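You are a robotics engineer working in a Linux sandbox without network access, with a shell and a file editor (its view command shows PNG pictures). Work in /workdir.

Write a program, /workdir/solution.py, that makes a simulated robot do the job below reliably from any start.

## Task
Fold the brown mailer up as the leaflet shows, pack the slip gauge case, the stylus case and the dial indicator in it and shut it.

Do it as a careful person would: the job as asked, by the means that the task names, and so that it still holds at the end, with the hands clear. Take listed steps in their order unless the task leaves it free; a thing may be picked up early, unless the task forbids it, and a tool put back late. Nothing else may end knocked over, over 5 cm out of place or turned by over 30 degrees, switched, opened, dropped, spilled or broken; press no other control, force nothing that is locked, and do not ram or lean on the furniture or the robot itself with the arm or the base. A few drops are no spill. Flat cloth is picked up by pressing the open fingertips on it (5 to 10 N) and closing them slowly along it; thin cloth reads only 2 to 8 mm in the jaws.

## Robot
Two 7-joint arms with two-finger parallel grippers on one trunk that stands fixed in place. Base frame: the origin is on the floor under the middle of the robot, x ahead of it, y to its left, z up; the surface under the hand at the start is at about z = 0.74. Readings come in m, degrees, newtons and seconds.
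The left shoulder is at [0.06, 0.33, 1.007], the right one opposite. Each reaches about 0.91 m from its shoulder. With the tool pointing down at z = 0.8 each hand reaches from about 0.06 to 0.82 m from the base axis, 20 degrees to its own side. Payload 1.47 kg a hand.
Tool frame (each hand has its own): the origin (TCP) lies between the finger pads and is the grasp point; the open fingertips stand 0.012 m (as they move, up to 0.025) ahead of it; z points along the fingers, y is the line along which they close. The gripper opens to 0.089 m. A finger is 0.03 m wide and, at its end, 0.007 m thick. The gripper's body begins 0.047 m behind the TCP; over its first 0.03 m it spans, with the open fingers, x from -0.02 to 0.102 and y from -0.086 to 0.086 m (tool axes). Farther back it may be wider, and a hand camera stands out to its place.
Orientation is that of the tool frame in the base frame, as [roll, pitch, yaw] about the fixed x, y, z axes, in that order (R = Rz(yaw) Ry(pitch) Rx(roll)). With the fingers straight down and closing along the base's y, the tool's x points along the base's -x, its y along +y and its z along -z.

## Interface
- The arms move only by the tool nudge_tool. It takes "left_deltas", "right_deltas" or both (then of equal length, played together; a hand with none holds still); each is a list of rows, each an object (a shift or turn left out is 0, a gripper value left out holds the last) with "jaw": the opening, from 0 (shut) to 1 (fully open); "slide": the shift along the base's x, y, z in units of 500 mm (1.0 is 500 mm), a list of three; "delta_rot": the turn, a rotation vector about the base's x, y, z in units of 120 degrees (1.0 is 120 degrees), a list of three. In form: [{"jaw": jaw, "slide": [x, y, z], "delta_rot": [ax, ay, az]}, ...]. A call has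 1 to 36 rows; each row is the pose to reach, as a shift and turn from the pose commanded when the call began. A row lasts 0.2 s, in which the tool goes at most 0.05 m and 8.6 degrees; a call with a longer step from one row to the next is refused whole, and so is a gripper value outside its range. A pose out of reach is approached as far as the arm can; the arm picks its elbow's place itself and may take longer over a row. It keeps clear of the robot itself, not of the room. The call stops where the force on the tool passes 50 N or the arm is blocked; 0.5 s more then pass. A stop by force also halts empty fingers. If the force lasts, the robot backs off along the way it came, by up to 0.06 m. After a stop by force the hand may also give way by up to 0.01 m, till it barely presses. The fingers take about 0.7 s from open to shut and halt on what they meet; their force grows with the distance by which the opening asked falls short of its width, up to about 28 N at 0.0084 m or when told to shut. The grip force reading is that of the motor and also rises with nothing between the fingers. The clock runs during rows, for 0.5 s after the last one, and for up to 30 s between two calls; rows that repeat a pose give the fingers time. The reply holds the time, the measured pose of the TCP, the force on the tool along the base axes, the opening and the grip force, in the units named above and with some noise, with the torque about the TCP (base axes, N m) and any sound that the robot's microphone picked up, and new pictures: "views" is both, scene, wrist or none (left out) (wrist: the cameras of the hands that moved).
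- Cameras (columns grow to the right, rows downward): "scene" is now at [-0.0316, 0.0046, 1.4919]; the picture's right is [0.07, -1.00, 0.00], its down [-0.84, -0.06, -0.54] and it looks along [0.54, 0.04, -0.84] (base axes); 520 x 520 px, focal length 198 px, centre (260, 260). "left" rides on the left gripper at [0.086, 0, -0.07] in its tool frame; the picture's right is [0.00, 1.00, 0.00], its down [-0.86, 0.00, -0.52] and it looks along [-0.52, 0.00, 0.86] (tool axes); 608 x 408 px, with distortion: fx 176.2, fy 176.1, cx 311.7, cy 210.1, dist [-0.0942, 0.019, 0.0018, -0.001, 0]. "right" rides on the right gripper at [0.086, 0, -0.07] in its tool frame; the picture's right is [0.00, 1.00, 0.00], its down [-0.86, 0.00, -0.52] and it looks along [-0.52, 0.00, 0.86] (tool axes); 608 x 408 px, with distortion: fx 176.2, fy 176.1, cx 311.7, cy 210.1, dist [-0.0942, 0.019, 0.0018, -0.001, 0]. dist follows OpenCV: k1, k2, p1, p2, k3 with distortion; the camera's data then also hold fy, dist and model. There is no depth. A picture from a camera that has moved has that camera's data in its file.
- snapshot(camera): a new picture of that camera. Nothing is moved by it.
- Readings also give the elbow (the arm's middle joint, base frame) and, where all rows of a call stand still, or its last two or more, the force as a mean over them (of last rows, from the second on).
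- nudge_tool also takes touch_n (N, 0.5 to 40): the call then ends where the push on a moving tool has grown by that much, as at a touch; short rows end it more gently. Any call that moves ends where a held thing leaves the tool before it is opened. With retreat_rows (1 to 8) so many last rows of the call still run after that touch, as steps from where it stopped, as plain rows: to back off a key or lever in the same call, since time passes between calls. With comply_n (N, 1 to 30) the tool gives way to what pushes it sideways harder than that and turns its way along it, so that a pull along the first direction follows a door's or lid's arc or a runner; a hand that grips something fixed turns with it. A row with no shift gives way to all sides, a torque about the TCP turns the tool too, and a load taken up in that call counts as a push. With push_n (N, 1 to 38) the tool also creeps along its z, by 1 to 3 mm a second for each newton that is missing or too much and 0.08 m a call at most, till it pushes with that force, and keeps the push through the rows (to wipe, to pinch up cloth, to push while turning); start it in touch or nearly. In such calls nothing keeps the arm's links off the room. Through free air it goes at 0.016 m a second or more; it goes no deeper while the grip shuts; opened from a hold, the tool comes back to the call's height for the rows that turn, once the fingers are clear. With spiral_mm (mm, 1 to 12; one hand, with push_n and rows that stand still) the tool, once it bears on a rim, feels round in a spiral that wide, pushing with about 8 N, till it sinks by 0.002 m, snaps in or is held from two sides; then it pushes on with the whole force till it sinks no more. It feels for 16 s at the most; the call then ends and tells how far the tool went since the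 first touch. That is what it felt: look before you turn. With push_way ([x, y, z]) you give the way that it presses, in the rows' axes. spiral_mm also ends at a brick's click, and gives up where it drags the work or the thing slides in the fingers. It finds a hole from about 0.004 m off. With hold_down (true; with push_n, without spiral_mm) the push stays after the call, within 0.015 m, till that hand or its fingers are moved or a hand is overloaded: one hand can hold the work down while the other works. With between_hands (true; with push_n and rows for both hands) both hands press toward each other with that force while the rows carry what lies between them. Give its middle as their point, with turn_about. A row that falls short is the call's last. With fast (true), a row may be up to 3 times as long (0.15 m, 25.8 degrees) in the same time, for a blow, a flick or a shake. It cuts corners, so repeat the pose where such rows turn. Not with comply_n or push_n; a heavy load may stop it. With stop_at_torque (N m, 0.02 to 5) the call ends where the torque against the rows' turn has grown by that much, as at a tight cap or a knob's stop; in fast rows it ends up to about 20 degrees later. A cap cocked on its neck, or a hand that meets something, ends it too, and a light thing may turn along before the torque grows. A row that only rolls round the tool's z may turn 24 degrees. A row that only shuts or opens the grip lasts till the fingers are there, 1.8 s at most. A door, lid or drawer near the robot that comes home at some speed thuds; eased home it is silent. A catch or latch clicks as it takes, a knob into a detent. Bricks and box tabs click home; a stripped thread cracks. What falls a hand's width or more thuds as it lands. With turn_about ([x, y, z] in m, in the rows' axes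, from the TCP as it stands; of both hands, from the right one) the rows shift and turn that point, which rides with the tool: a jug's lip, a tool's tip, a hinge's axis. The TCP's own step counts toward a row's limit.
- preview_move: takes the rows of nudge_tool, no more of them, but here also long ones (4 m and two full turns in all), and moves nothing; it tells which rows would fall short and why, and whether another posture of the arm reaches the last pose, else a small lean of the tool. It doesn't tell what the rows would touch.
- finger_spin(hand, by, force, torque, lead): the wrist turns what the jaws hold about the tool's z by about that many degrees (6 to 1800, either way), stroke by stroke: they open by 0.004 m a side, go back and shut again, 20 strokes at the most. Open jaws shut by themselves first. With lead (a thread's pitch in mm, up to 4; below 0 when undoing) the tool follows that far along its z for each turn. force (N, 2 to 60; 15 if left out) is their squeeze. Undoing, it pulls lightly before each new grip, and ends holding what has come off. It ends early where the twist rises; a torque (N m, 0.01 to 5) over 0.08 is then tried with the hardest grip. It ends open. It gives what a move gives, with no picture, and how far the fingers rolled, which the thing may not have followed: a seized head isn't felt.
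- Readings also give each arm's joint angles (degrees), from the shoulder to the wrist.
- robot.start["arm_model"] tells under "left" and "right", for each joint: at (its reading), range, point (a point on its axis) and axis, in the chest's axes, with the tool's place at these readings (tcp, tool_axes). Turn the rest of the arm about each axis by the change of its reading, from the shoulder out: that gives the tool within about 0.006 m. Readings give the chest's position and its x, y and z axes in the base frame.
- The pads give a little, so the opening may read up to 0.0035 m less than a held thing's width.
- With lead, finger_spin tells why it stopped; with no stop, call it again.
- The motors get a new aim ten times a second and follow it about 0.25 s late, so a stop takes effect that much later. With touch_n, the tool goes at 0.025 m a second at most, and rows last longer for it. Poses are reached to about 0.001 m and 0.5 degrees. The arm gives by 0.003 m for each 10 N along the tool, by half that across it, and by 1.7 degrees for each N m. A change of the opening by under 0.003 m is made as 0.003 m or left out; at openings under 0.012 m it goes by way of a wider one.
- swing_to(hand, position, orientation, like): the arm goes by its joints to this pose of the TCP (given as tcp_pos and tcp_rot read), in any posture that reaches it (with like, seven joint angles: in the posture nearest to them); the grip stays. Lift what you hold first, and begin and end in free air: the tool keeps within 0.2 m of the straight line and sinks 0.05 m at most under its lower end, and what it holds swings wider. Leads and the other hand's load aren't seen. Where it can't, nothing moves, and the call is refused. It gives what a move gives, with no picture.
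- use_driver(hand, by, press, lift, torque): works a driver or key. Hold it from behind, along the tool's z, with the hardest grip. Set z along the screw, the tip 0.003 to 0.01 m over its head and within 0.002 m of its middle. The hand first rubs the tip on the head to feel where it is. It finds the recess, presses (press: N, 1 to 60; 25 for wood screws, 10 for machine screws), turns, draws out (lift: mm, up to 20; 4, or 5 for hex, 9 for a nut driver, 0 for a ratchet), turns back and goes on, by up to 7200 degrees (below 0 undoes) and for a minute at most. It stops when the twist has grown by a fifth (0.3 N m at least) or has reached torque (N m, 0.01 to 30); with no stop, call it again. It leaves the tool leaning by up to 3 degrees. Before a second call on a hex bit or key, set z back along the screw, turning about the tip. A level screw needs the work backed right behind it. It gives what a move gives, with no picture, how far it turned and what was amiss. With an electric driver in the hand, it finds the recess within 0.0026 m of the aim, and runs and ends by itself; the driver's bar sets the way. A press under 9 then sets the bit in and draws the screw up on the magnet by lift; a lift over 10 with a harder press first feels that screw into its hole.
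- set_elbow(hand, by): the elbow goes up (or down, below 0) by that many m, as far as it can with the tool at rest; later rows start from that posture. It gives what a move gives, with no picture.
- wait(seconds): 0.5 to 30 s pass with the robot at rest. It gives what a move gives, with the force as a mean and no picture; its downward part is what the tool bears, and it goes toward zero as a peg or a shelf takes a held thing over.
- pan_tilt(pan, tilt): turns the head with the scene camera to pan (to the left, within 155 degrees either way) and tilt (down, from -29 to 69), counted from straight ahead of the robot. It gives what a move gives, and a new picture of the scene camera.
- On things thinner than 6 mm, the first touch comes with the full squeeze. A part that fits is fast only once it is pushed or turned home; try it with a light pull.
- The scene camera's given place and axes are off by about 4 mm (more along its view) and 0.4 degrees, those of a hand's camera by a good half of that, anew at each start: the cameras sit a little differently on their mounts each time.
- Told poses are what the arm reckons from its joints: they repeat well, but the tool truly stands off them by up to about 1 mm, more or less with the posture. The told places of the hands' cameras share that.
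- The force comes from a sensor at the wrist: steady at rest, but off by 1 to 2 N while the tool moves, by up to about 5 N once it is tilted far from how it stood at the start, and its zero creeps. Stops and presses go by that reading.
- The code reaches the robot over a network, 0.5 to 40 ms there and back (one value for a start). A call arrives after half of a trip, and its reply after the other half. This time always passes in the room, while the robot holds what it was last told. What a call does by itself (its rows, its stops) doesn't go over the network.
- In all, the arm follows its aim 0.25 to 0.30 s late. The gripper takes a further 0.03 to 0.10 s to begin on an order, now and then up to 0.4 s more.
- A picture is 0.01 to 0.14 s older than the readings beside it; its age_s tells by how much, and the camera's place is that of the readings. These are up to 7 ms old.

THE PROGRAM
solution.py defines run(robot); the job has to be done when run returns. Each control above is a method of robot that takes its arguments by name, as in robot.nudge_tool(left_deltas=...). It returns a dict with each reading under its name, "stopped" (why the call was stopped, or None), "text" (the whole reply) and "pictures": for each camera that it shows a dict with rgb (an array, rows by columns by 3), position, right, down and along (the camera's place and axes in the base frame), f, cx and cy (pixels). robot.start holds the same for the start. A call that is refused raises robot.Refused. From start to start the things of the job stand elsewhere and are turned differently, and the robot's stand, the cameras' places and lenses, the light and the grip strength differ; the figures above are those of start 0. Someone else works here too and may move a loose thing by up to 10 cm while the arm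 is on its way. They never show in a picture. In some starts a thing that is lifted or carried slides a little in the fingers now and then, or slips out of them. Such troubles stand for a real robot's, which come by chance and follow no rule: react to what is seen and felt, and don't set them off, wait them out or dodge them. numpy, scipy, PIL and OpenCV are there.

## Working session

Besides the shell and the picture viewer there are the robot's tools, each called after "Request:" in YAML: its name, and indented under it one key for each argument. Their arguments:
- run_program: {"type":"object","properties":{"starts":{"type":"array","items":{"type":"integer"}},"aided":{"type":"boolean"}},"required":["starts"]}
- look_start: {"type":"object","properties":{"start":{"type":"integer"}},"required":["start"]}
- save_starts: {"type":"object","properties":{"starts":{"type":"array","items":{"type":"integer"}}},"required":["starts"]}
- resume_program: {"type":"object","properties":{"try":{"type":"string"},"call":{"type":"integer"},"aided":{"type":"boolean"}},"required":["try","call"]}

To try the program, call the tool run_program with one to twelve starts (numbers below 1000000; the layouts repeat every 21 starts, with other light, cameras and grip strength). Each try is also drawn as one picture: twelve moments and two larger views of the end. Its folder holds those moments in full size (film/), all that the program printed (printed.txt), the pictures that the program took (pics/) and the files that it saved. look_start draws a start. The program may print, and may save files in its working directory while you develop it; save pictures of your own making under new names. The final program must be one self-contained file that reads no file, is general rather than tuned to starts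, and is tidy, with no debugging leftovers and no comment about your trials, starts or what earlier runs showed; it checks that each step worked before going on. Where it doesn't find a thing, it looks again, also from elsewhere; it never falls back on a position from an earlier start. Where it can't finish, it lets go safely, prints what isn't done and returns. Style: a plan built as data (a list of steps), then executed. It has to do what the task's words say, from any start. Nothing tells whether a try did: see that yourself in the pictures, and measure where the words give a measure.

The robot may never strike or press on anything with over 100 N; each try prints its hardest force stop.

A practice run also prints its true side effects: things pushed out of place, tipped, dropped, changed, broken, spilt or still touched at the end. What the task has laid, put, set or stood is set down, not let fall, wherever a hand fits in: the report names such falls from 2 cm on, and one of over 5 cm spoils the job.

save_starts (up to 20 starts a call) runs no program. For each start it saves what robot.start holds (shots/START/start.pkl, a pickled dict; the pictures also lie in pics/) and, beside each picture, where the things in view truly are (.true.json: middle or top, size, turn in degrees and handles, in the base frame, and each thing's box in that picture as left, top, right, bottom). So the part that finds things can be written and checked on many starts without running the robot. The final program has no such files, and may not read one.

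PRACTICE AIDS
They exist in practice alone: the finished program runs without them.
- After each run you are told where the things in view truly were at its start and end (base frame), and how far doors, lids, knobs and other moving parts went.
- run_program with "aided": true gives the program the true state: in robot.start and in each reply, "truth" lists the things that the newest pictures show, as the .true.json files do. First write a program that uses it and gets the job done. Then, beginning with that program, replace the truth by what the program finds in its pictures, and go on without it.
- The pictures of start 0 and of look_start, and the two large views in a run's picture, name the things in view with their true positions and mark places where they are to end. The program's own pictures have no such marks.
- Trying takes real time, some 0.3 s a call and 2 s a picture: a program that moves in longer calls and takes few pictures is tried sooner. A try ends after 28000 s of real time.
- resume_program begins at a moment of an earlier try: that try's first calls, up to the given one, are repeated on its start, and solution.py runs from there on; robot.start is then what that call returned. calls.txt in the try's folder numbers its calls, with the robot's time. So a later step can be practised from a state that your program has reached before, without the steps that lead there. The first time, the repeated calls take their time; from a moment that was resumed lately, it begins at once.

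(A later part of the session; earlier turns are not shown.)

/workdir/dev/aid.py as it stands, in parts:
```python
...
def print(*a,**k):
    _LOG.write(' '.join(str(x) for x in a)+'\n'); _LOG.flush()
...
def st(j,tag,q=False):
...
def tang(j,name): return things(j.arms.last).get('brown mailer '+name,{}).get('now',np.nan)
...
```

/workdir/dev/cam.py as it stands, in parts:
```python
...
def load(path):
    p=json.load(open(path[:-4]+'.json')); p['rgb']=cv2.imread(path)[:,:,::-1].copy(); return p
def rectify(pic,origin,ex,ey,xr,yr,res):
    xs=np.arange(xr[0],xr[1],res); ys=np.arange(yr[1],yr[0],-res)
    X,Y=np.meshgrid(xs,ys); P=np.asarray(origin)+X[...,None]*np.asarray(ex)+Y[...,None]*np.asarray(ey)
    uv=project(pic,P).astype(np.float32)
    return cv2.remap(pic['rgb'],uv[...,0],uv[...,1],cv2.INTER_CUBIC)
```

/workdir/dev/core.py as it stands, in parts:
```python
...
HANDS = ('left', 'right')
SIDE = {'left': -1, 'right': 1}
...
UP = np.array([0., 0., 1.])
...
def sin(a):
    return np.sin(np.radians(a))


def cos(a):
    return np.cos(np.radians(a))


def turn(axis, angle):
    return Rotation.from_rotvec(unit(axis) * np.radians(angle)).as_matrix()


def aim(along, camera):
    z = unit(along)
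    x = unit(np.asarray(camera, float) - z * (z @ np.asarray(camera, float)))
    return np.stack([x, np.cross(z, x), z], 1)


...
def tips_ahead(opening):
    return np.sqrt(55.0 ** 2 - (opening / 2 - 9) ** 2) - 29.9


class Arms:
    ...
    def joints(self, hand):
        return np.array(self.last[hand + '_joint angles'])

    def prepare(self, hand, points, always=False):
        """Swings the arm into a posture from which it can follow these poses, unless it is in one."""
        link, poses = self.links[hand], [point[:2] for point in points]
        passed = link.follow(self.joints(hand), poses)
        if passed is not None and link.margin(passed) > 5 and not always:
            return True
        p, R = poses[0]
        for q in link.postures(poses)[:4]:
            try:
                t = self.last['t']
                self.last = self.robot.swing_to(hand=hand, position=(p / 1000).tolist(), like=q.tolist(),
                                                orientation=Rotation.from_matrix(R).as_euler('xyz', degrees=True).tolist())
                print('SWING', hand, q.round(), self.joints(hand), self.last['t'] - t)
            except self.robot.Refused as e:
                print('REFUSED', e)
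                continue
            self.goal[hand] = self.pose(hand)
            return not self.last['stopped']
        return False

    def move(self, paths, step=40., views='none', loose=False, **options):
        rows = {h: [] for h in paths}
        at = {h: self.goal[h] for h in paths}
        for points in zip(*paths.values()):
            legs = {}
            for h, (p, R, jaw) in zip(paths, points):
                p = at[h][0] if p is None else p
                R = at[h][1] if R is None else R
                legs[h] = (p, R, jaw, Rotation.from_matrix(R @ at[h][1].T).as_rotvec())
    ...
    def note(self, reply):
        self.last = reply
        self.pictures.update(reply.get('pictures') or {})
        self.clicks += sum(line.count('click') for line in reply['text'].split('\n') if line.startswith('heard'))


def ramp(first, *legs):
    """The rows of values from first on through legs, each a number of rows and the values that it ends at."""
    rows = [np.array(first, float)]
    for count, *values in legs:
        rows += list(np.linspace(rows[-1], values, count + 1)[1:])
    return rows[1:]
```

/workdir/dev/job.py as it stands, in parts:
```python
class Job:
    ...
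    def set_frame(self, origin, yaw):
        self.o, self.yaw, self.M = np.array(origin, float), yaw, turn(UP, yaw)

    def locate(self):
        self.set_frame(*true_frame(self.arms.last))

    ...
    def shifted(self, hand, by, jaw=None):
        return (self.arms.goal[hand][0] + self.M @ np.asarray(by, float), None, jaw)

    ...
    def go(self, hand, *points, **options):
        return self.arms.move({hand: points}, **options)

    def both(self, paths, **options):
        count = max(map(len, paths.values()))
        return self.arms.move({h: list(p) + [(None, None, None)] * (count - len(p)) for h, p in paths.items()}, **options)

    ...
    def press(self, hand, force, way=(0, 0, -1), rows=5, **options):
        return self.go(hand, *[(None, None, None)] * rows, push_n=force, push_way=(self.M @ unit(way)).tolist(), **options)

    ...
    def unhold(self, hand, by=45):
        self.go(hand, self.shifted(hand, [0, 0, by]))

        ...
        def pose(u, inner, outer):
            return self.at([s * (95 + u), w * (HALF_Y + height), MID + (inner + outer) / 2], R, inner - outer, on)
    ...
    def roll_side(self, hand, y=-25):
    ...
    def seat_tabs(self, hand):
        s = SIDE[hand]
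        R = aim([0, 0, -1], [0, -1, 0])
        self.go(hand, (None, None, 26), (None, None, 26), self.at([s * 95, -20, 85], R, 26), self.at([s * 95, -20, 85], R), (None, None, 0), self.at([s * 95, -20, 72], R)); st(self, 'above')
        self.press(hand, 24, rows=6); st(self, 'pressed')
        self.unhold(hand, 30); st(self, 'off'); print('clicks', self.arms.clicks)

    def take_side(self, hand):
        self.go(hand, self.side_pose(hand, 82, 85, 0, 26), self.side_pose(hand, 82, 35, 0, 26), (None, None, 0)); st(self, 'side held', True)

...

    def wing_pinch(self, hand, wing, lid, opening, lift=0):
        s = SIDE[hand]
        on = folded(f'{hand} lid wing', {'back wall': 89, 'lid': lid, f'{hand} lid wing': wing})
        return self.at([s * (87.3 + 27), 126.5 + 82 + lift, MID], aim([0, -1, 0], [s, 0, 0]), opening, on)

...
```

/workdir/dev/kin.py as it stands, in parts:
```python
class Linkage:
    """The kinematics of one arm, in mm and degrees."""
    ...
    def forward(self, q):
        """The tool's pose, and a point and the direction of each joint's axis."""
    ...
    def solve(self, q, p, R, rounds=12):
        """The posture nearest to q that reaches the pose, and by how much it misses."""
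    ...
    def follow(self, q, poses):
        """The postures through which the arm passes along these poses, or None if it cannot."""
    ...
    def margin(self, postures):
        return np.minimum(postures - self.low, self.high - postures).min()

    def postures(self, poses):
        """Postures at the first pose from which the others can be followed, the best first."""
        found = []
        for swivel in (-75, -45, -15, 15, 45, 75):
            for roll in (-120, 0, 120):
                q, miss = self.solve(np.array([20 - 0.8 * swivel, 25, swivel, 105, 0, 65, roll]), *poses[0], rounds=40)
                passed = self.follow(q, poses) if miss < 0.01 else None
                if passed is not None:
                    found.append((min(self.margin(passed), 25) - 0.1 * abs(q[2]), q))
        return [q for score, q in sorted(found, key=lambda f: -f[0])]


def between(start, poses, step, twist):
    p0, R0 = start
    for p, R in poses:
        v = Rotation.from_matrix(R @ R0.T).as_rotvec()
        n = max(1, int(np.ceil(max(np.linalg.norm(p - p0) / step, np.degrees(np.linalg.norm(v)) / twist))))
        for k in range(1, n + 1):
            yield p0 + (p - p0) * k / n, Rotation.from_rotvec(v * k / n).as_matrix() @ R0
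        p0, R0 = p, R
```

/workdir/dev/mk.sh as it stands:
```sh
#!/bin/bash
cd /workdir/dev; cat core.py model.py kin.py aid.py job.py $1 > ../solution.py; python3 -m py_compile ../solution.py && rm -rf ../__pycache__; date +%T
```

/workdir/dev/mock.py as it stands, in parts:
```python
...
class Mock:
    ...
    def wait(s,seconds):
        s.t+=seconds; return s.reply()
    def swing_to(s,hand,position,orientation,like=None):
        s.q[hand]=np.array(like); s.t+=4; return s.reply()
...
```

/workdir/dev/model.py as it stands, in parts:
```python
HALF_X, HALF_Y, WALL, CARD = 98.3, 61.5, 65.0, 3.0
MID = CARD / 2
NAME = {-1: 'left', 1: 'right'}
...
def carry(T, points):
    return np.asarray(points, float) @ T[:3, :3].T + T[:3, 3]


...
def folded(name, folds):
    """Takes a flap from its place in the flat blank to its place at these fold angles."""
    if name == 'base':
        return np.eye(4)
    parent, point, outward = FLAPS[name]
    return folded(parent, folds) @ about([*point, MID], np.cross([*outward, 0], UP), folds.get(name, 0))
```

View /workdir/runs/031_start10/film.png

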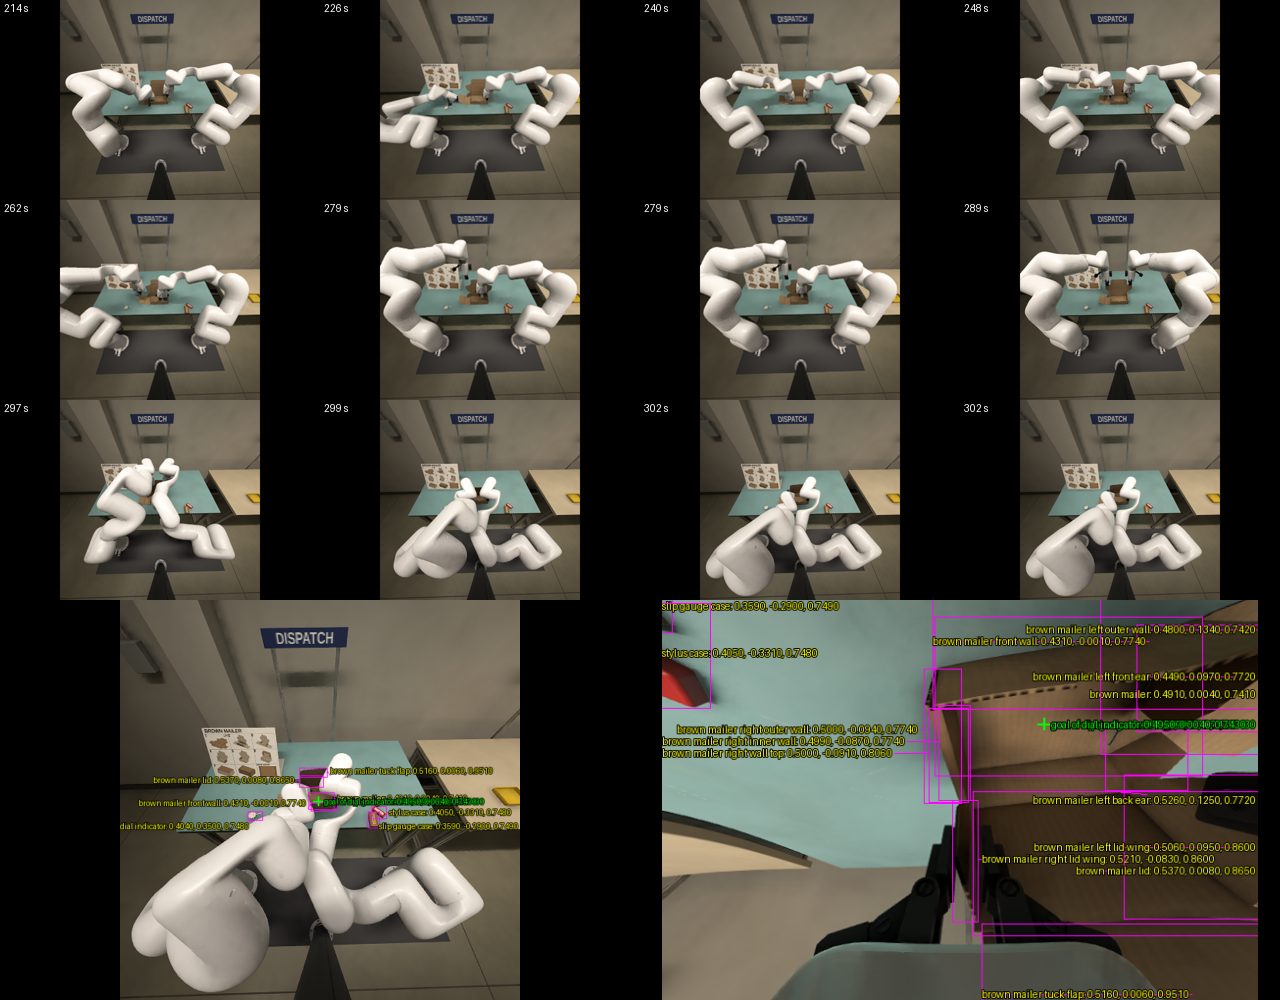

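```bash
cd /workdir; ls runs/030_start10/film; python3 -c "
from PIL import Image
import glob
fs=['runs/031_start10/film/01_226s.png','runs/031_start10/film/02_240s.png']+[f for f in sorted(glob.glob('runs/030_start10/film/*')) if any(k in f for k in ('_226s','_225s','_229s','_240s'))][:2]
print(fs)
ims=[Image.open(f).crop((130,160,330,310)).resize((600,450),Image.LANCZOS) for f in fs]
W=Image.new('RGB',(1200,900))
for i,m in enumerate(ims): W.paste(m,(600*(i%2),450*(i//2)))
W.save('/tmp/a.png')"
```

```text
00_202s.png
01_202s.png
02_213s.png
03_213s.png
04_225s.png
05_225s.png
06_240s.png
07_240s.png
08_248s.png
09_248s.png
10_248s.png
11_248s.png
['runs/031_start10/film/01_226s.png', 'runs/031_start10/film/02_240s.png', 'runs/030_start10/film/04_225s.png', 'runs/030_start10/film/05_225s.png']
```

View /tmp/a.png

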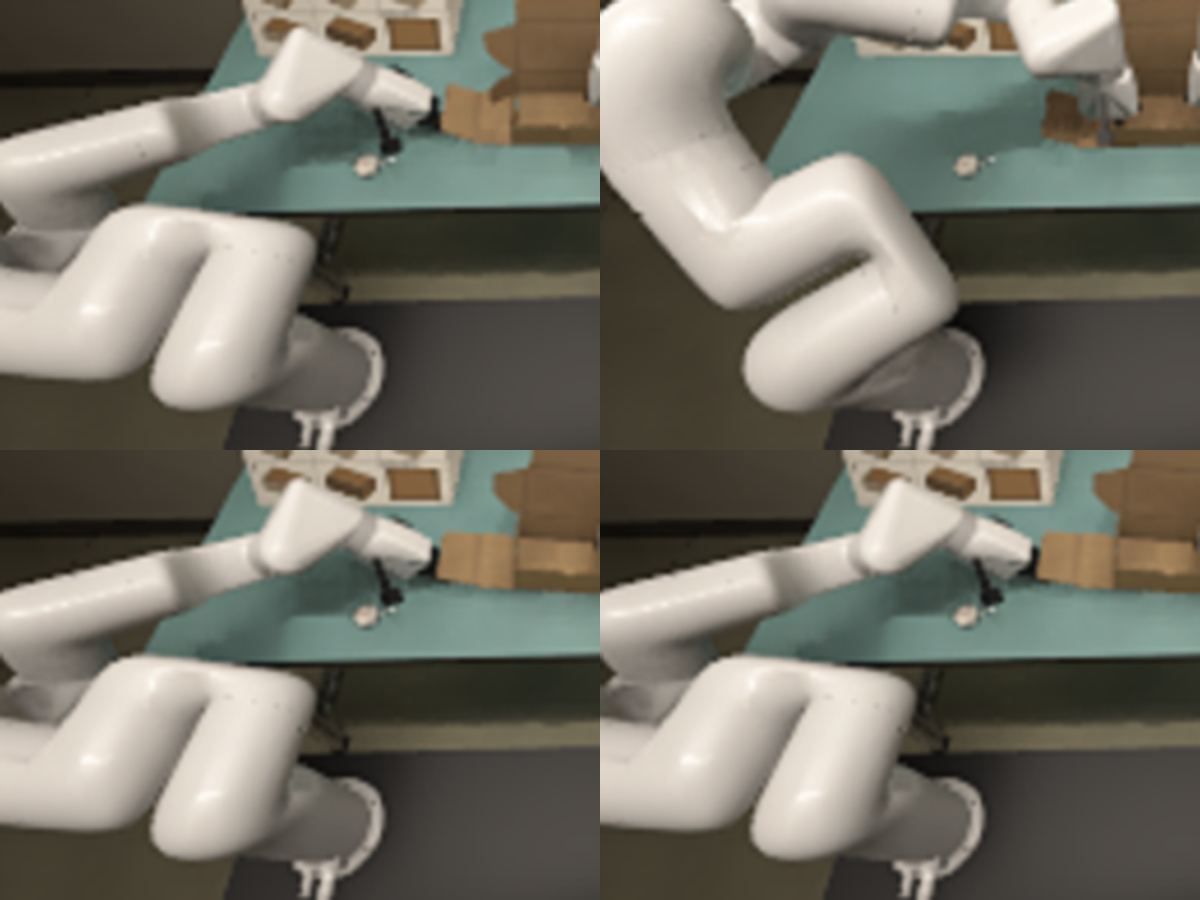

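```bash
cd /workdir/dev; cat > t2.py <<'EOF'
import pickle,numpy as np
G={}
src=''.join(open(f).read() for f in ('core.py','model.py','kin.py'))
exec(src,G); globals().update(G)
np.set_printoptions(precision=0,suppress=True,linewidth=200)
start=pickle.load(open('/workdir/shots/10/start.pkl','rb'))
o=np.array([505,0,740.]);M=turn(UP,-90)
def at(tip,R,opening=0,on=np.eye(4)):
    R=M@on[:3,:3]@R
    return (o+M@carry(on,tip)-R[:,2]*tips_ahead(opening),R)
def wp(s,wing,lid,lean,cam,lift=0):
    hand=NAME[s]
    on=folded(f'{hand} lid wing',{'back wall':89,'lid':lid,f'{hand} lid wing':wing})
    R=aim([-s*sin(lean),-cos(lean),0],[cam*s*cos(lean),-cam*sin(lean),0])
    return at(np.array([s*(87.3+25),126.5+80,MID])-R[:,2]*lift,R,0,on)
L=Linkage(start,'right')
for lean,cam in ((45,-1),(35,-1),(0,1),(25,1)):
    poses=[wp(1,0,0,lean,cam,150),wp(1,0,0,lean,cam)]+[wp(1,w,0,lean,cam) for w in (24,48,72,96)]+[wp(1,92,b,lean,cam) for b in (15,30,45,50)]
    print('lean',lean,'cam',cam)
    for flip in (0,1):
      for sw in (-15,15,45,75):
        for roll in (-120,0,120):
            q,miss=L.solve(np.array([20-.8*sw,25,sw,105,130*flip,65-130*flip,roll]),*poses[0],rounds=60)
            if miss>.01: continue
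            P=L.follow(q,poses)
            if P is not None and L.margin(P)>3: print(flip,sw,P[0],P[len(P)//2],P[-1],'m',round(L.margin(P)),'elbow',L.forward(P[-1])[2][3])
EOF
python3 t2.py | sort -u -k1,200 -s | head -50 >/dev/null; python3 t2.py | awk '!s[$0]++' | head -50
```

```text
lean 45 cam -1
lean 35 cam -1
0 15 [ -10.    8.    9.  103.   35.   74. -102.] [ 17.   1.   6. 140. -32.   5.  36.] [  40.   20.   14.  150. -125.   82.  170.] m 5 elbow [ 166. -224. 1264.]
0 15 [ -17.    8.   17.  103.   34.   74. -101.] [ 10.   2.  13. 140. -33.   5.  37.] [  34.   21.   20.  150. -126.   84.  169.] m 6 elbow [ 176. -231. 1263.]
0 45 [-38.  10.  40. 103.  30.  72. -99.] [ -8.   2.  30. 140. -35.   5.  39.] [  20.   24.   33.  150. -128.   88.  166.] m 9 elbow [ 199. -250. 1258.]
0 45 [-53.  13.  57. 104.  25.  70. -95.] [-16.   2.  39. 140. -37.   6.  40.] [  13.   25.   39.  151. -130.   90.  165.] m 10 elbow [ 210. -260. 1255.]
0 75 [-62.  18.  69. 104.  19.  68. -91.] [-20.   2.  43. 140. -37.   6.  40.] [  11.   26.   41.  151. -130.   91.  164.] m 11 elbow [ 215. -265. 1253.]
0 75 [-71.  43.  91. 104. -10.  66. -70.] [-40.   4.  62. 139. -43.   7.  45.] [   3.   30.   48.  151. -133.   95.  161.] m 14 elbow [ 233. -282. 1244.]
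0 75 [-65.  72. 106. 102. -42.  78. -49.] [-61.  33.  89. 134. -82.  32.  68.] [  -5.   35.   55.  152. -137.   99.  157.] m 18 elbow [ 255. -304. 1230.]
lean 0 cam 1
lean 25 cam 1
```

```bash
cd /workdir/dev; python3 - <<'EOF'
s=open('t2.py').read()
s=s[:s.index("for lean,cam in")]
s+='''
for x0 in (480,505,560):
  o[0]=x0
  for lead in (48,):
    poses=[wp(1,lead,0,0,1,170),wp(1,lead,0,0,1)]+[wp(1,w,0,0,1) for w in (72,96)]+[wp(1,92,b,0,1) for b in (15,30,45,60)]+[wp(1,92,60,0,1,70)]
    print('x0',x0,'lead',lead)
    for q0 in ([-24,45,64,117,-56,61,-150],[-45,55,80,100,-56,61,-150],[-60,70,95,100,-66,71,-150]):
            q,miss=L.solve(np.array(q0,float),*poses[0],rounds=60)
            if miss>.01: continue
            P=L.follow(q,poses)
            if P is not None: print(P[0],P[3],P[7],P[-1],'m',round(L.margin(P)),'elbow',L.forward(P[0])[2][3],L.forward(P[-1])[2][3])
'''
open('t2.py','w').write(s)
EOF
python3 t2.py
```

```text
x0 480 lead 48
[ -36.   32.   85.   85.  -31.   92. -175.] [ -38.   38.   78.  108.  -40.   69. -169.] [ -31.   31.   69.  108.  -31.   65. -124.] [ -64.   23.  120.  160. -107.   64.  -40.] m 0 elbow [ 219. -381. 1254.] [ 140. -390. 1287.]
[ -36.   41.   93.   84.  -40.   97. -169.] [ -40.   50.   86.  107.  -51.   77. -162.] [ -36.   41.   79.  107.  -43.   71. -117.] [ -62.   24.  118.  160. -107.   65.  -40.] m 6 elbow [ 245. -399. 1230.] [ 146. -394. 1285.]
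[ -34.   50.  101.   83.  -50.  104. -164.] [ -40.   61.   93.  105.  -61.   86. -157.] [ -38.   54.   88.  105.  -55.   80. -110.] [ -59.   27.  115.  161. -108.   68.  -41.] m 11 elbow [ 271. -409. 1202.] [ 160. -402. 1278.]
x0 505 lead 48
[ -29.   37.   82.   78.  -36.   96. -175.] [ -35.   44.   76.  102.  -44.   73. -169.] [ -29.   37.   69.  102.  -36.   68. -123.] [ -25.  -25.   72.  154. -104.   21.  -26.] m 0 elbow [ 243. -374. 1238.] [ -20. -238. 1279.]
[ -30.   43.   89.   77.  -42.   99. -171.] [ -37.   51.   83.  101.  -52.   78. -164.] [ -32.   44.   76.  101.  -44.   73. -118.] [ -29.  -31.   76.  153. -104.   15.  -23.] m 4 elbow [ 259. -384. 1222.] [ -40. -217. 1264.]
[ -29.   51.   98.   76.  -52.  105. -167.] [ -37.   62.   91.  100.  -61.   87. -160.] [ -34.   56.   86.  100.  -56.   82. -112.] [ -57.   27.  109.  158. -112.   66.  -42.] m 8 elbow [ 281. -393. 1197.] [ 166. -401. 1276.]
x0 560 lead 48
[ -16.   53.   88.   58.  -56.  108. -175.] [ -29.   63.   86.   86.  -62.   89. -166.] [ -26.   59.   81.   86.  -57.   85. -118.] [ -51.   26.   95.  151. -118.   61.  -45.] m 0 elbow [ 300. -343. 1184.] [ 181. -394. 1272.]
[ -16.   53.   89.   58.  -56.  108. -175.] [ -29.   63.   86.   86.  -62.   89. -166.] [ -26.   59.   81.   86.  -57.   85. -118.] [ -51.   27.   95.  151. -118.   61.  -45.] m 0 elbow [ 300. -343. 1183.] [ 181. -395. 1271.]
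[ -16.   53.   89.   58.  -57.  109. -175.] [ -29.   64.   86.   86.  -63.   89. -166.] [ -26.   59.   82.   86.  -58.   85. -118.] [ -50.   29.   95.  151. -119.   63.  -46.] m 0 elbow [ 300. -343. 1182.] [ 187. -401. 1267.]
```

```bash
cd /workdir/dev; cat cam.py; ls ../runs/018_start10/pics | head -30 | tr '\n' ' '; cat ../shots/10/pics/000_scene.true.json | head -c 900
```

```text
import numpy as np, cv2, pickle, json
def project(pic, P):
    P=np.asarray(P,float); d=P-np.asarray(pic['position'])
    z=d@np.asarray(pic['along']); x=d@np.asarray(pic['right'])/z; y=d@np.asarray(pic['down'])/z
    if 'dist' in pic:
        k1,k2,p1,p2,k3=pic['dist']; r2=x*x+y*y; s=1+k1*r2+k2*r2*r2+k3*r2**3
        x,y=x*s+2*p1*x*y+p2*(r2+2*x*x), y*s+p1*(r2+2*y*y)+2*p2*x*y
    return np.stack([pic['cx']+pic['f']*x, pic['cy']+pic.get('fy',pic['f'])*y],-1)
def rays(pic, uv):
    uv=np.asarray(uv,float).reshape(-1,1,2)
    K=np.array([[pic['f'],0,pic['cx']],[0,pic.get('fy',pic['f']),pic['cy']],[0,0,1]])
    n=cv2.undistortPointsIter(uv,K,np.asarray(pic.get('dist',np.zeros(5)),float),None,None,(3,50,1e-9)).reshape(-1,2)
    return n[:,:1]*np.asarray(pic['right'])+n[:,1:]*np.asarray(pic['down'])+np.asarray(pic['along'])
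def onplane(pic,uv,z):
    r=rays(pic,uv); p=np.asarray(pic['position']); return p+r*((z-p[2])/r[:,2:3])
def load(path):
    p=json.load(open(path[:-4]+'.json')); p['rgb']=cv2.imread(path)[:,:,::-1].copy(); return p
def rectify(pic,origin,ex,ey,xr,yr,res):
    xs=np.arange(xr[0],xr[1],res); ys=np.arange(yr[1],yr[0],-res)
    X,Y=np.meshgrid(xs,ys); P=np.asarray(origin)+X[...,None]*np.asarray(ex)+Y[...,None]*np.asarray(ey)
    uv=project(pic,P).astype(np.float32)
    return cv2.remap(pic['rgb'],uv[...,0],uv[...,1],cv2.INTER_CUBIC)
000_left.json 000_left.png 000_right.json 000_right.png 000_scene.json 000_scene.png 024_left.json 024_left.png 027_left.json 027_left.png 036_right.json 036_right.png 054_right.json 054_right.png 054_scene.json 054_scene.png {"time_s": 0.0, "things": [{"name": "brown mailer", "centre": [0.538, 0.05, 0.741], "size": [0.196, 0.123, 0.003], "yaw": -105.0, "tilt": 0, "foot_top_z": [0.74, 0.743], "box": [223, 240, 271, 269]}, {"name": "slip gauge case", "centre": [0.395, -0.307, 0.749], "size": [0.085, 0.044, 0.018], "yaw": 161.0, "tilt": 0, "foot_top_z": [0.74, 0.758], "box": [324, 268, 338, 288]}, {"name": "brown mailer inside", "top": [0.542, 0.049, 0.743], "size": [0.152, 0.096], "yaw": -105.0}, {"name": "stylus case", "centre": [0.561, -0.338, 0.748], "size": [0.075, 0.03, 0.017], "yaw": 43.0, "tilt": 0, "foot_top_z": [0.74, 0.757], "box": [321, 240, 338, 254]}, {"name": "dial indicator", "centre": [0.404, 0.35, 0.748], "size": [0.045, 0.073, 0.017], "yaw": 21.0, "tilt": 0, "foot_top_z": [0.74, 0.757], "box": [166, 275, 185, 286]}, {"name": "brown mailer right inner wall", "centre": [0.485, -0.145, 0.741], "
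```

```bash
cd /workdir/dev; cat > t3.py <<'EOF'
from cam import *
import sys
ims=[]
for n,c in ((10,'left'),(12,'right'),(4,'right'),(18,'left')):
    t={x['name']:x for x in json.load(open(f'../shots/{n}/pics/000_scene.true.json'))['things']}['brown mailer']
    a=np.radians(t['yaw']); ex=np.array([np.cos(a),np.sin(a),0]); ey=np.array([-np.sin(a),np.cos(a),0])
    pic=load(f'../shots/{n}/pics/000_{c}.png')
    ims.append(rectify(pic,[*t['centre'][:2],.743],ex,ey,(-.26,.26),(-.15,.33),.001))
cv2.imwrite('/tmp/a.png',np.vstack([np.hstack(ims[:2]),np.hstack(ims[2:])])[:,:,::-1])
EOF
python3 t3.py
```

```text
(no output)
```

View /tmp/a.png

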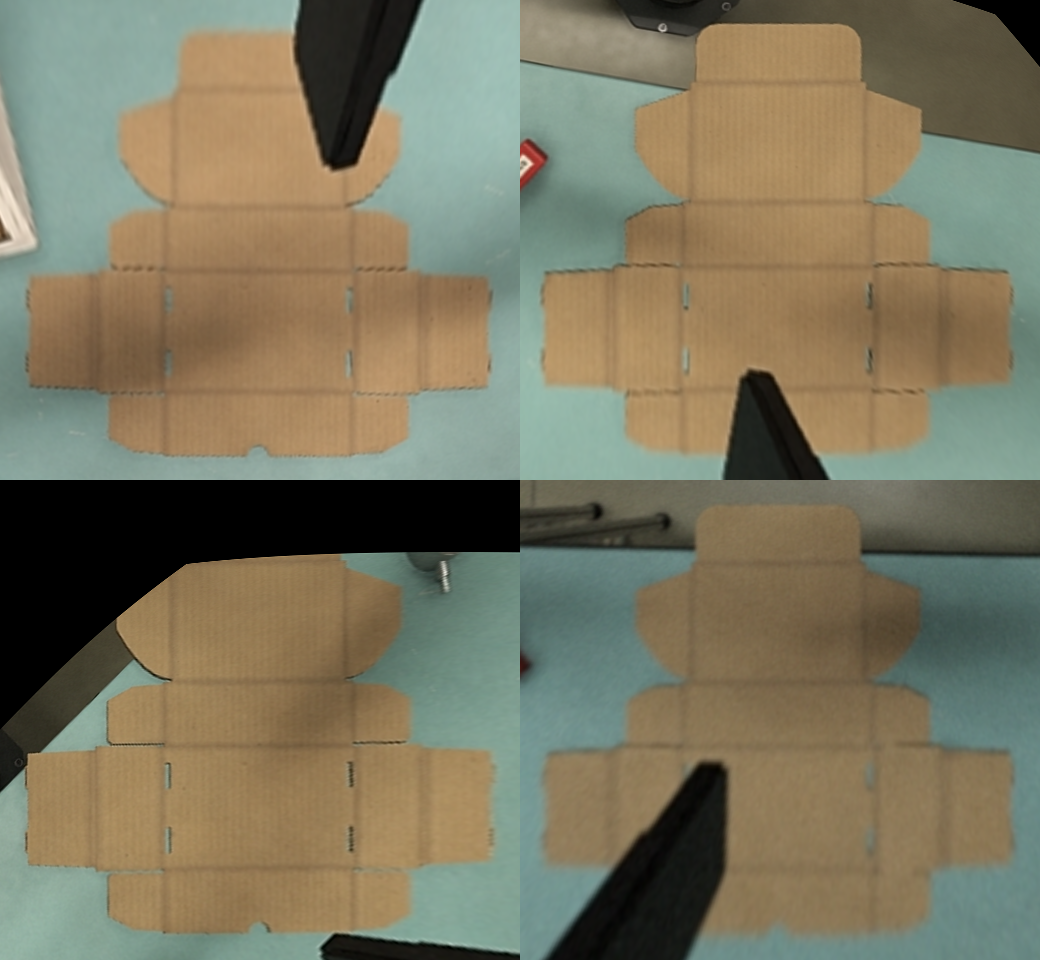

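```bash
cd /workdir/dev; python3 - <<'EOF'
s=open('core.py').read()
old=s[s.index("    def prepare("):s.index("    def move(")]
new='''    def prepare(self, hand, points, seeds=None):
        """Sees to it that the arm is in a posture from which it can follow these poses; it swings into one high up."""
        link, poses = self.links[hand], [point[:2] for point in points]
        passed = link.follow(self.joints(hand), poses)
        if passed is not None and link.margin(passed) > 8 and not seeds:
            return True
        raised = lambda p, R: (np.array([p[0], p[1], max(p[2], 740 + 330)]), R)
        self.move({hand: [(*raised(*self.goal[hand]), None)]})
        p, R = raised(*poses[0])
        for q in link.postures([(p, R)] + poses, seeds)[:4]:
            try:
                t = self.last['t']
                self.note(self.robot.swing_to(hand=hand, position=(p / 1000).tolist(), like=q.tolist(),
                                              orientation=Rotation.from_matrix(R).as_euler('xyz', degrees=True).tolist()))
                print('SWING', hand, q.round(), self.joints(hand), self.last['t'] - t)
            except self.robot.Refused as e:
                print('REFUSED', e)
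                continue
            self.goal[hand] = self.pose(hand)
            return not self.last['stopped']
        print('NO POSTURE', hand)
        return False

'''
s=s.replace(old,new)
open('core.py','w').write(s)
s=open('kin.py').read()
old=s[s.index("    def postures("):s.index("def between(")]
new='''    def postures(self, poses, seeds=None):
        """Postures at the first pose from which the others can be followed, the best first."""
        found = []
        for seed in seeds or [[20 - 0.8 * swivel, 25, swivel, 105, 0, 65, roll] for swivel in (-15, 15, 45, 75, 100) for roll in (-120, 0, 120)]:
            q, miss = self.solve(np.array(seed, float), *poses[0], rounds=40)
            passed = self.follow(q, poses) if miss < 0.01 else None
            if passed is not None:
                found.append((min(self.margin(passed), 25) - 0.1 * abs(q[2] - 20), q))
        return [q for score, q in sorted(found, key=lambda f: -f[0])]


'''
s=s.replace(old,new)
open('kin.py','w').write(s)
s=open('job.py').read()
s=s[:s.index("    def wing_pinch(")]
s+='''    def wing_pinch(self, hand, wing, lid, opening, lift=0, lead=0):
        s = SIDE[hand]
        on = folded(f'{hand} lid wing', {'back wall': 89, 'lid': lid, f'{hand} lid wing': wing})
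        return self.at([s * (87.3 + 30), 126.5 + 80 + lift, MID], aim([0, -1, 0], [s * cos(lead), 0, sin(lead)]), opening, on)

    def wings(self, lead=50, last=55):
        pair = lambda *rows: {h: [self.wing_pinch(h, *k) for k in rows] for h in HANDS}
        across = lambda a: CARD + 30 * np.tan(np.radians(a))
        bite = [(a, 0, across(lead - a) + 1, 0, lead - a) for a in np.linspace(0, lead, 9)]
        fold = ramp((lead, 0, 0), (6, 96, 0, 0))
        tilt = ramp((96, 0, 0), (4, 96, 28, 0), (2, 91, 42, 0), (2, 91, last, 0))
        for h in HANDS:
            self.arms.prepare(h, pair((0, 0, 66, 110, lead), (0, 0, 66, 0, lead), *fold[2::3], *tilt[1::2])[h], [[-34, 50, 101, 83, -50, 104, -164]])
        self.both(pair((0, 0, 66, 110, lead), (0, 0, 66, 45, lead)), views='both'); st(self, 'over', True)
        self.both(pair((0, 0, 66, 0, lead), (0, 0, 52, 0, lead), *bite[:4])); st(self, 'biting', True)
        self.both(pair(*bite[4:], (lead, 0, 0))); st(self, 'pinched')
        self.both(pair(*fold)); st(self, 'folded', True)
        self.both(pair(*tilt[:4])); st(self, 'tilt')
        self.both(pair(*tilt[4:]), views='scene'); st(self, 'tilted', True)
        self.both(pair((91, last, 16), (91, last, 16), (91, last, 16))); st(self, 'open')
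        self.both(pair((91, last - 3, 16, 40)), views='both'); st(self, 'off', True)
        self.both({h: [self.shifted(h, [SIDE[h] * 70, 20, 70])] for h in HANDS}, views='scene'); st(self, 'away', True)

    def tuck_pinch(self, lid, tuck, opening, out=0):
        on = folded('tuck flap', {'back wall': 89, 'lid': lid, 'tuck flap': tuck})
        return self.at([58 + out, 246.2 + 36, MID], aim([-1, 0, 0], [0, -1, 0]), opening, on)

    def straddle(self, lid, tuck, on_lid, on_tuck, gap=0, back=0):
        folds = {'back wall': 89, 'lid': lid, 'tuck flap': tuck}
        top = carry(folded('lid', folds), [-25, 246.2 - on_lid, -gap])
        front = carry(folded('tuck flap', folds), [-25, 246.2 + on_tuck, -gap])
        R = aim(np.cross(top - front, [1, 0, 0]), [-1, 0, 0])
        return self.at((top + front) / 2 - R[:, 2] * back, R, np.linalg.norm(top - front))

    def shut(self, lid):
        fold = ramp((lid, 0, 0), (3, 50, 10, 0), (8, 50, 80, 0))
        down = ramp((50, 80, 20, 35), (5, 52, 112, 20, 35), (5, 70, 110, 20, 33))
        self.arms.prepare('right', [self.tuck_pinch(lid, 0, 60, 120), self.tuck_pinch(lid, 0, 60), self.tuck_pinch(50, 40, 0), self.tuck_pinch(50, 80, 0)])
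        self.arms.prepare('left', [self.straddle(50, 80, 20, 35, 5, 150), self.straddle(50, 80, 20, 35), *[self.straddle(*k) for k in down[4::5]]])
        self.go('right', self.tuck_pinch(lid, 0, 60, 120), self.tuck_pinch(lid, 0, 60), views='wrist'); st(self, 'astride', True)
        self.go('right', self.tuck_pinch(lid, 0, 0)); st(self, 'pinched')
        self.go('right', *[self.tuck_pinch(*k) for k in fold]); st(self, 'folded', True)
        self.go('left', self.straddle(50, 80, 20, 35, 5, 150), self.straddle(50, 80, 20, 35, 5, 20), self.straddle(50, 80, 20, 35, 5), self.straddle(50, 80, 20, 35), views='wrist'); st(self, 'straddled', True)
        self.go('right', *[self.tuck_pinch(50, 80, 13)] * 3, self.tuck_pinch(50, 80, 13, 70)); st(self, 'handed')
        R = aim([-sin(45), 0, -cos(45)], [0, 1, 0])
        self.go('right', self.at([125, 10, 100], R), self.at([98, 10, 72], R)); st(self, 'holder', True)
        self.press('right', 15, rows=3, hold_down=True); st(self, 'held')
        self.go('left', *[self.straddle(*k) for k in down[:5]], loose=True, views='wrist'); st(self, 'tucked', True)
        self.go('left', *[self.straddle(*k) for k in down[5:]], loose=True, views='wrist'); st(self, 'entered', True)
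        self.go('left', self.straddle(70, 110, 20, 33, 8), self.straddle(70, 110, 20, 33, 8, 50), loose=True); st(self, 'left')
        R = aim([0, sin(20), -cos(20)], [-1, 0, 0])
        self.go('left', self.at([0, -35, 150], R), self.at([0, -40, 74], R), step=12); st(self, 'down')
        self.press('left', 10, rows=15); st(self, 'pressed')
        self.unhold('left', 80); self.unhold('right', 80); st(self, 'free')
        self.arms.note(self.robot.wait(seconds=10))
        self.both({h: [self.shifted(h, [SIDE[h] * 50, 0, 40])] for h in HANDS}, views='both'); st(self, 'end')
'''
open('job.py','w').write(s)
EOF
cat > e5.py <<'EOF'
def run(robot):
    j=Job(robot)
    j.set_frame([501.3,4,740],-90); st(j,'x')
    j.take_side('right')
    j.go('left',j.shifted('left',[-90,-20,50]))
    j.roll_side('left')
    j.seat_tabs('left')
    j.go('right',(None,None,26),(None,None,26),j.shifted('right',[0,0,80])); st(j,'free')
    j.both({h:[j.shifted(h,[SIDE[h]*70,-20,50])] for h in HANDS},views='scene')
    j.locate(); print(j.o,j.yaw)
    j.wings()
    b=tang(j,'lid'); print('lid',b)
    j.locate(); print(j.o,j.yaw)
    j.shut(b if b==b else 45)
EOF
./mk.sh e5.py; cat > t4.py <<'EOF'
import sys; sys.argv=['mock.py','10','c']
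exec(open('mock.py').read().split("if __name__")[0])
G['Job'].locate=lambda j:None if hasattr(j,'o') else j.set_frame([501,4,740],-90)
G['run'](Mock(10)); print(open('log.txt').read())
EOF
python3 t4.py 2>&1 | grep -E "q\[|SHORT|LIMIT|SWING|Error|line|NO POS" | sed -E 's/F\([^)]*\)//g; s/B\(.*//' | cut -c1-170 | head -40
```

```text
10:51:42
side held t2 L(-129.5,-57.7,296.4)  w89 q[53,-10,-24,114,-4,76,-149] R(94.9,-24.8,35.4)  w0 q[80,27,-51,124,31,42,-172] 
SWING left [ -88.   75.  117.  117.  -32.   81. -142.] [ -87.7   75.4  116.6  117.3  -32.5   80.5 -141.5] 4.0
beside t10 L(-250.0,-25.0,8.0)  w0 q[-90,88,78,132,-62,56,-152] R(94.9,-24.8,35.4)  w0 q[80,27,-51,124,31,42,-172] 
LIMIT right [  73.   22.  -45.  127.   32.   39. -175.]
LIMIT right [  54.   16.  -27.  130.   28.   34. -175.]
risen t16 L(-105.3,-25.0,111.5)  w0 q[-80,97,82,136,-56,44,-144] R(94.9,-24.8,35.4)  w0 q[60,20,-31,126,16,38,-162] 
deep t23 L(-83.3,-25.0,11.1)  w45 q[-30,58,74,116,-67,71,-104] R(94.9,-24.8,35.4)  w0 q[60,20,-31,126,16,38,-162] 
SWING left [ -31.   52.   97.   77.  -52.  104. -167.] [ -30.7   51.6   96.5   76.7  -52.3  103.9 -167.2] 4.0
SWING right [ -29.   51.   96.   76.  -52.  104. -167.] [ -29.3   51.5   95.8   75.8  -52.3  103.8 -166.8] 4.0
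over t46 L(-117.3,64.8,191.5)  w66 q[-37,60,93,94,-58,91,-162] R(117.3,64.8,191.5)  w66 q[-36,59,92,94,-58,91,-162] 
biting t47 L(-115.7,54.4,146.6)  w22 q[-39,62,91,100,-61,86,-160] R(115.7,54.4,146.6)  w22 q[-38,62,90,99,-61,86,-159] 
folded t51 L(-84.2,34.3,147.4)  w0 q[-36,55,87,102,-55,81,-112] R(84.2,34.3,147.4)  w0 q[-35,55,86,101,-55,81,-112] 
tilted t53 L(-86.9,-19.7,89.8)  w0 q[-45,32,87,150,-120,61,-48] R(86.9,-19.7,89.8)  w0 q[-42,31,85,148,-119,61,-48] 
off t55 L(-86.9,-49.4,119.3)  w16 q[-60,31,105,153,-109,59,-55] R(86.9,-49.4,119.2)  w16 q[-57,30,104,152,-108,59,-54] 
away t57 L(-156.9,-29.4,189.3)  w16 q[-88,49,122,158,-104,60,-77] R(156.9,-29.5,189.3)  w16 q[-86,48,122,157,-104,60,-76] 
SWING right [-38.   1.  20. 132.  77. 103.   2.] [-37.8   0.6  19.7 132.3  77.3 103.    1.7] 4.0
SWING left [-54. -41.  71. 106.  37.  81. 101.] [-54.4 -41.3  70.7 106.   36.7  80.6 100.9] 4.000000000000007
astride t69 L(-25.0,-58.8,305.3)  w16 q[-54,-41,71,106,37,81,101] R(58.0,-45.5,178.5)  w60 q[-26,22,28,135,86,80,-19] 
folded t74 L(-25.0,-58.8,305.3)  w16 q[-54,-41,71,106,37,81,101] R(58.0,-55.7,122.4)  w0 q[-26,32,27,134,84,77,-111] 
straddled t76 L(-25.2,-33.7,128.8)  w45 q[-63,-46,92,122,50,55,94] R(58.0,-55.7,122.4)  w0 q[-26,32,27,134,84,77,-111] 
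holder t80 L(-25.2,-33.7,128.8)  w45 q[-63,-46,92,122,50,55,94] R(98.0,10.0,72.0)  w0 q[-11,19,24,128,60,43,-37] 
tucked t82 L(-25.2,-28.0,119.8)  w35 q[-48,-55,96,138,67,24,93] R(98.0,10.0,72.0)  w0 q[-11,19,24,128,60,43,-37] 
entered t84 L(-25.2,-40.6,90.3)  w35 q[-49,-58,113,140,87,-0,87] R(98.0,10.0,72.0)  w0 q[-11,19,24,128,60,43,-37] 
```

```bash
cd /workdir/dev; python3 - <<'EOF'
s=open('job.py').read()
s=s.replace("R = aim([-sin(45), 0, -cos(45)], [0, 1, 0])","R = aim([-sin(68), 0, -cos(68)], [0, 1, 0])").replace("self.at([125, 10, 100], R), self.at([98, 10, 72], R)","self.at([125, 10, 100], R), self.at([94.5, 10, 77], R)")
open('job.py','w').write(s)
EOF
./mk.sh e5.py
```

```text
10:52:07
```

Request:
resume_program:
  try: "029_start10"
  call: 121
  aided: true

```text
start 10: the program ran to its end; ended at 335 s after 52 calls; force stops 0; side effects: none; picture: runs/032_start10/film.png
truly, at the start (base frame, m): brown mailer middle [0.538, 0.05, 0.741], turned -105.0 degrees; slip gauge case middle [0.395, -0.307, 0.749], turned 161.0 degrees; brown mailer inside top [0.542, 0.049, 0.743], turned -105.0 degrees; stylus case middle [0.561, -0.338, 0.748], turned 43.0 degrees; dial indicator middle [0.404, 0.35, 0.748], turned 21.0 degrees; brown mailer right inner wall middle [0.485, -0.145, 0.741], turned to 0.0 degrees (shut 90.0, open 0.0); brown mailer right wall top middle [0.494, -0.111, 0.741], turned to 0.0 degrees (shut 90.0, open 0.0); brown mailer front wall middle [0.447, 0.075, 0.741], turned to 0.0 degrees (shut 90.0, open 0.0); brown mailer left front ear middle [0.48, 0.193, 0.741], turned to -0.0 degrees (shut 90.0, open 0.0); brown mailer right outer wall middle [0.504, -0.076, 0.741], turned to 0.0 degrees (shut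 90.0, open 0.0); brown mailer right front ear middle [0.416, -0.044, 0.741], turned to -0.0 degrees (shut 90.0, open 0.0); brown mailer left outer wall middle [0.572, 0.177, 0.741], turned to 0.0 degrees (shut 90.0, open 0.0); brown mailer left wall top middle [0.581, 0.211, 0.741], turned to 0.0 degrees (shut 90.0, open 0.0); brown mailer right back ear middle [0.595, -0.092, 0.741], turned to 0.0 degrees (shut 90.0, open 0.0); brown mailer left inner wall middle [0.59, 0.246, 0.741], turned to 0.0 degrees (shut 90.0, open 0.0); brown mailer back wall middle [0.629, 0.026, 0.741], turned to -0.0 degrees (shut 90.0, open 0.0)
truly, at the end (base frame, m): brown mailer middle [0.518, 0.017, 0.742], turned -86.0 degrees; slip gauge case middle [0.359, -0.29, 0.749], turned 176.0 degrees; brown mailer inside top [0.522, 0.017, 0.743], turned -86.0 degrees; stylus case middle [0.405, -0.331, 0.748], turned 43.0 degrees; dial indicator middle [0.404, 0.35, 0.748], turned 21.0 degrees; brown mailer tuck flap middle [0.471, 0.014, 0.896], turned to 52.3 degrees (shut 90.0, open 0.0); brown mailer right lid wing middle [0.545, -0.093, 0.853], turned to 0.5 degrees (shut 90.0, open 0.0); brown mailer front wall middle [0.457, 0.013, 0.774], turned to 90.6 degrees (shut 90.0, open 0.0); brown mailer right wall top middle [0.524, -0.078, 0.806], turned to 94.8 degrees (shut 90.0, open 0.0); brown mailer lid middle [0.539, 0.018, 0.852], turned to 39.4 degrees (shut 90.0, open 0.0); brown mailer left lid wing middle [0.531, 0.129, 0.852], turned to 3.1 degrees (shut 90.0, open 0.0); brown mailer left wall top middle [0.512, 0.112, 0.806], turned to 94.9 degrees (shut 90.0, open 0.0); brown mailer right outer wall middle [0.524, -0.081, 0.774], turned to 89.6 degrees (shut 90.0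, open 0.0); brown mailer right inner wall middle [0.523, -0.074, 0.774], turned to 84.5 degrees (shut 90.0, open 0.0); brown mailer left inner wall middle [0.512, 0.108, 0.774], turned to 84.4 degrees (shut 90.0, open 0.0); brown mailer left outer wall middle [0.512, 0.116, 0.774], turned to 89.6 degrees (shut 90.0, open 0.0)
truly, parts that move: brown mailer right inner wall turns from 90 (shut) to 0 (open) degrees: 0 at the start, 0 to 87.1 on the way, 84.5 at the end; brown mailer right wall top turns from 90 (shut) to 0 (open) degrees: 0 at the start, 0 to 95.9 on the way, 94.8 at the end; brown mailer front wall turns from 90 (shut) to 0 (open) degrees: 0 at the start, 0 to 90.6 on the way, 90.6 at the end; brown mailer left front ear turns from 90 (shut) to 0 (open) degrees: -0 at the start, -0 to 90.1 on the way, 89.6 at the end; brown mailer right outer wall turns from 90 (shut) to 0 (open) degrees: 0 at the start, 0 to 90.4 on the way, 89.6 at the end; brown mailer right front ear turns from 90 (shut) to 0 (open) degrees: -0 at the start, -0 to 89.9 on the way, 89.6 at the end; brown mailer left outer wall turns from 90 (shut) to 0 (open) degrees: 0 at the start, 0 to 90.4 on the way, 89.6 at the end; brown mailer left wall top turns from 90 (shut) to 0 (open) degrees: 0 at the start, 0 to 99.1 on the way, 94.9 at the end
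```

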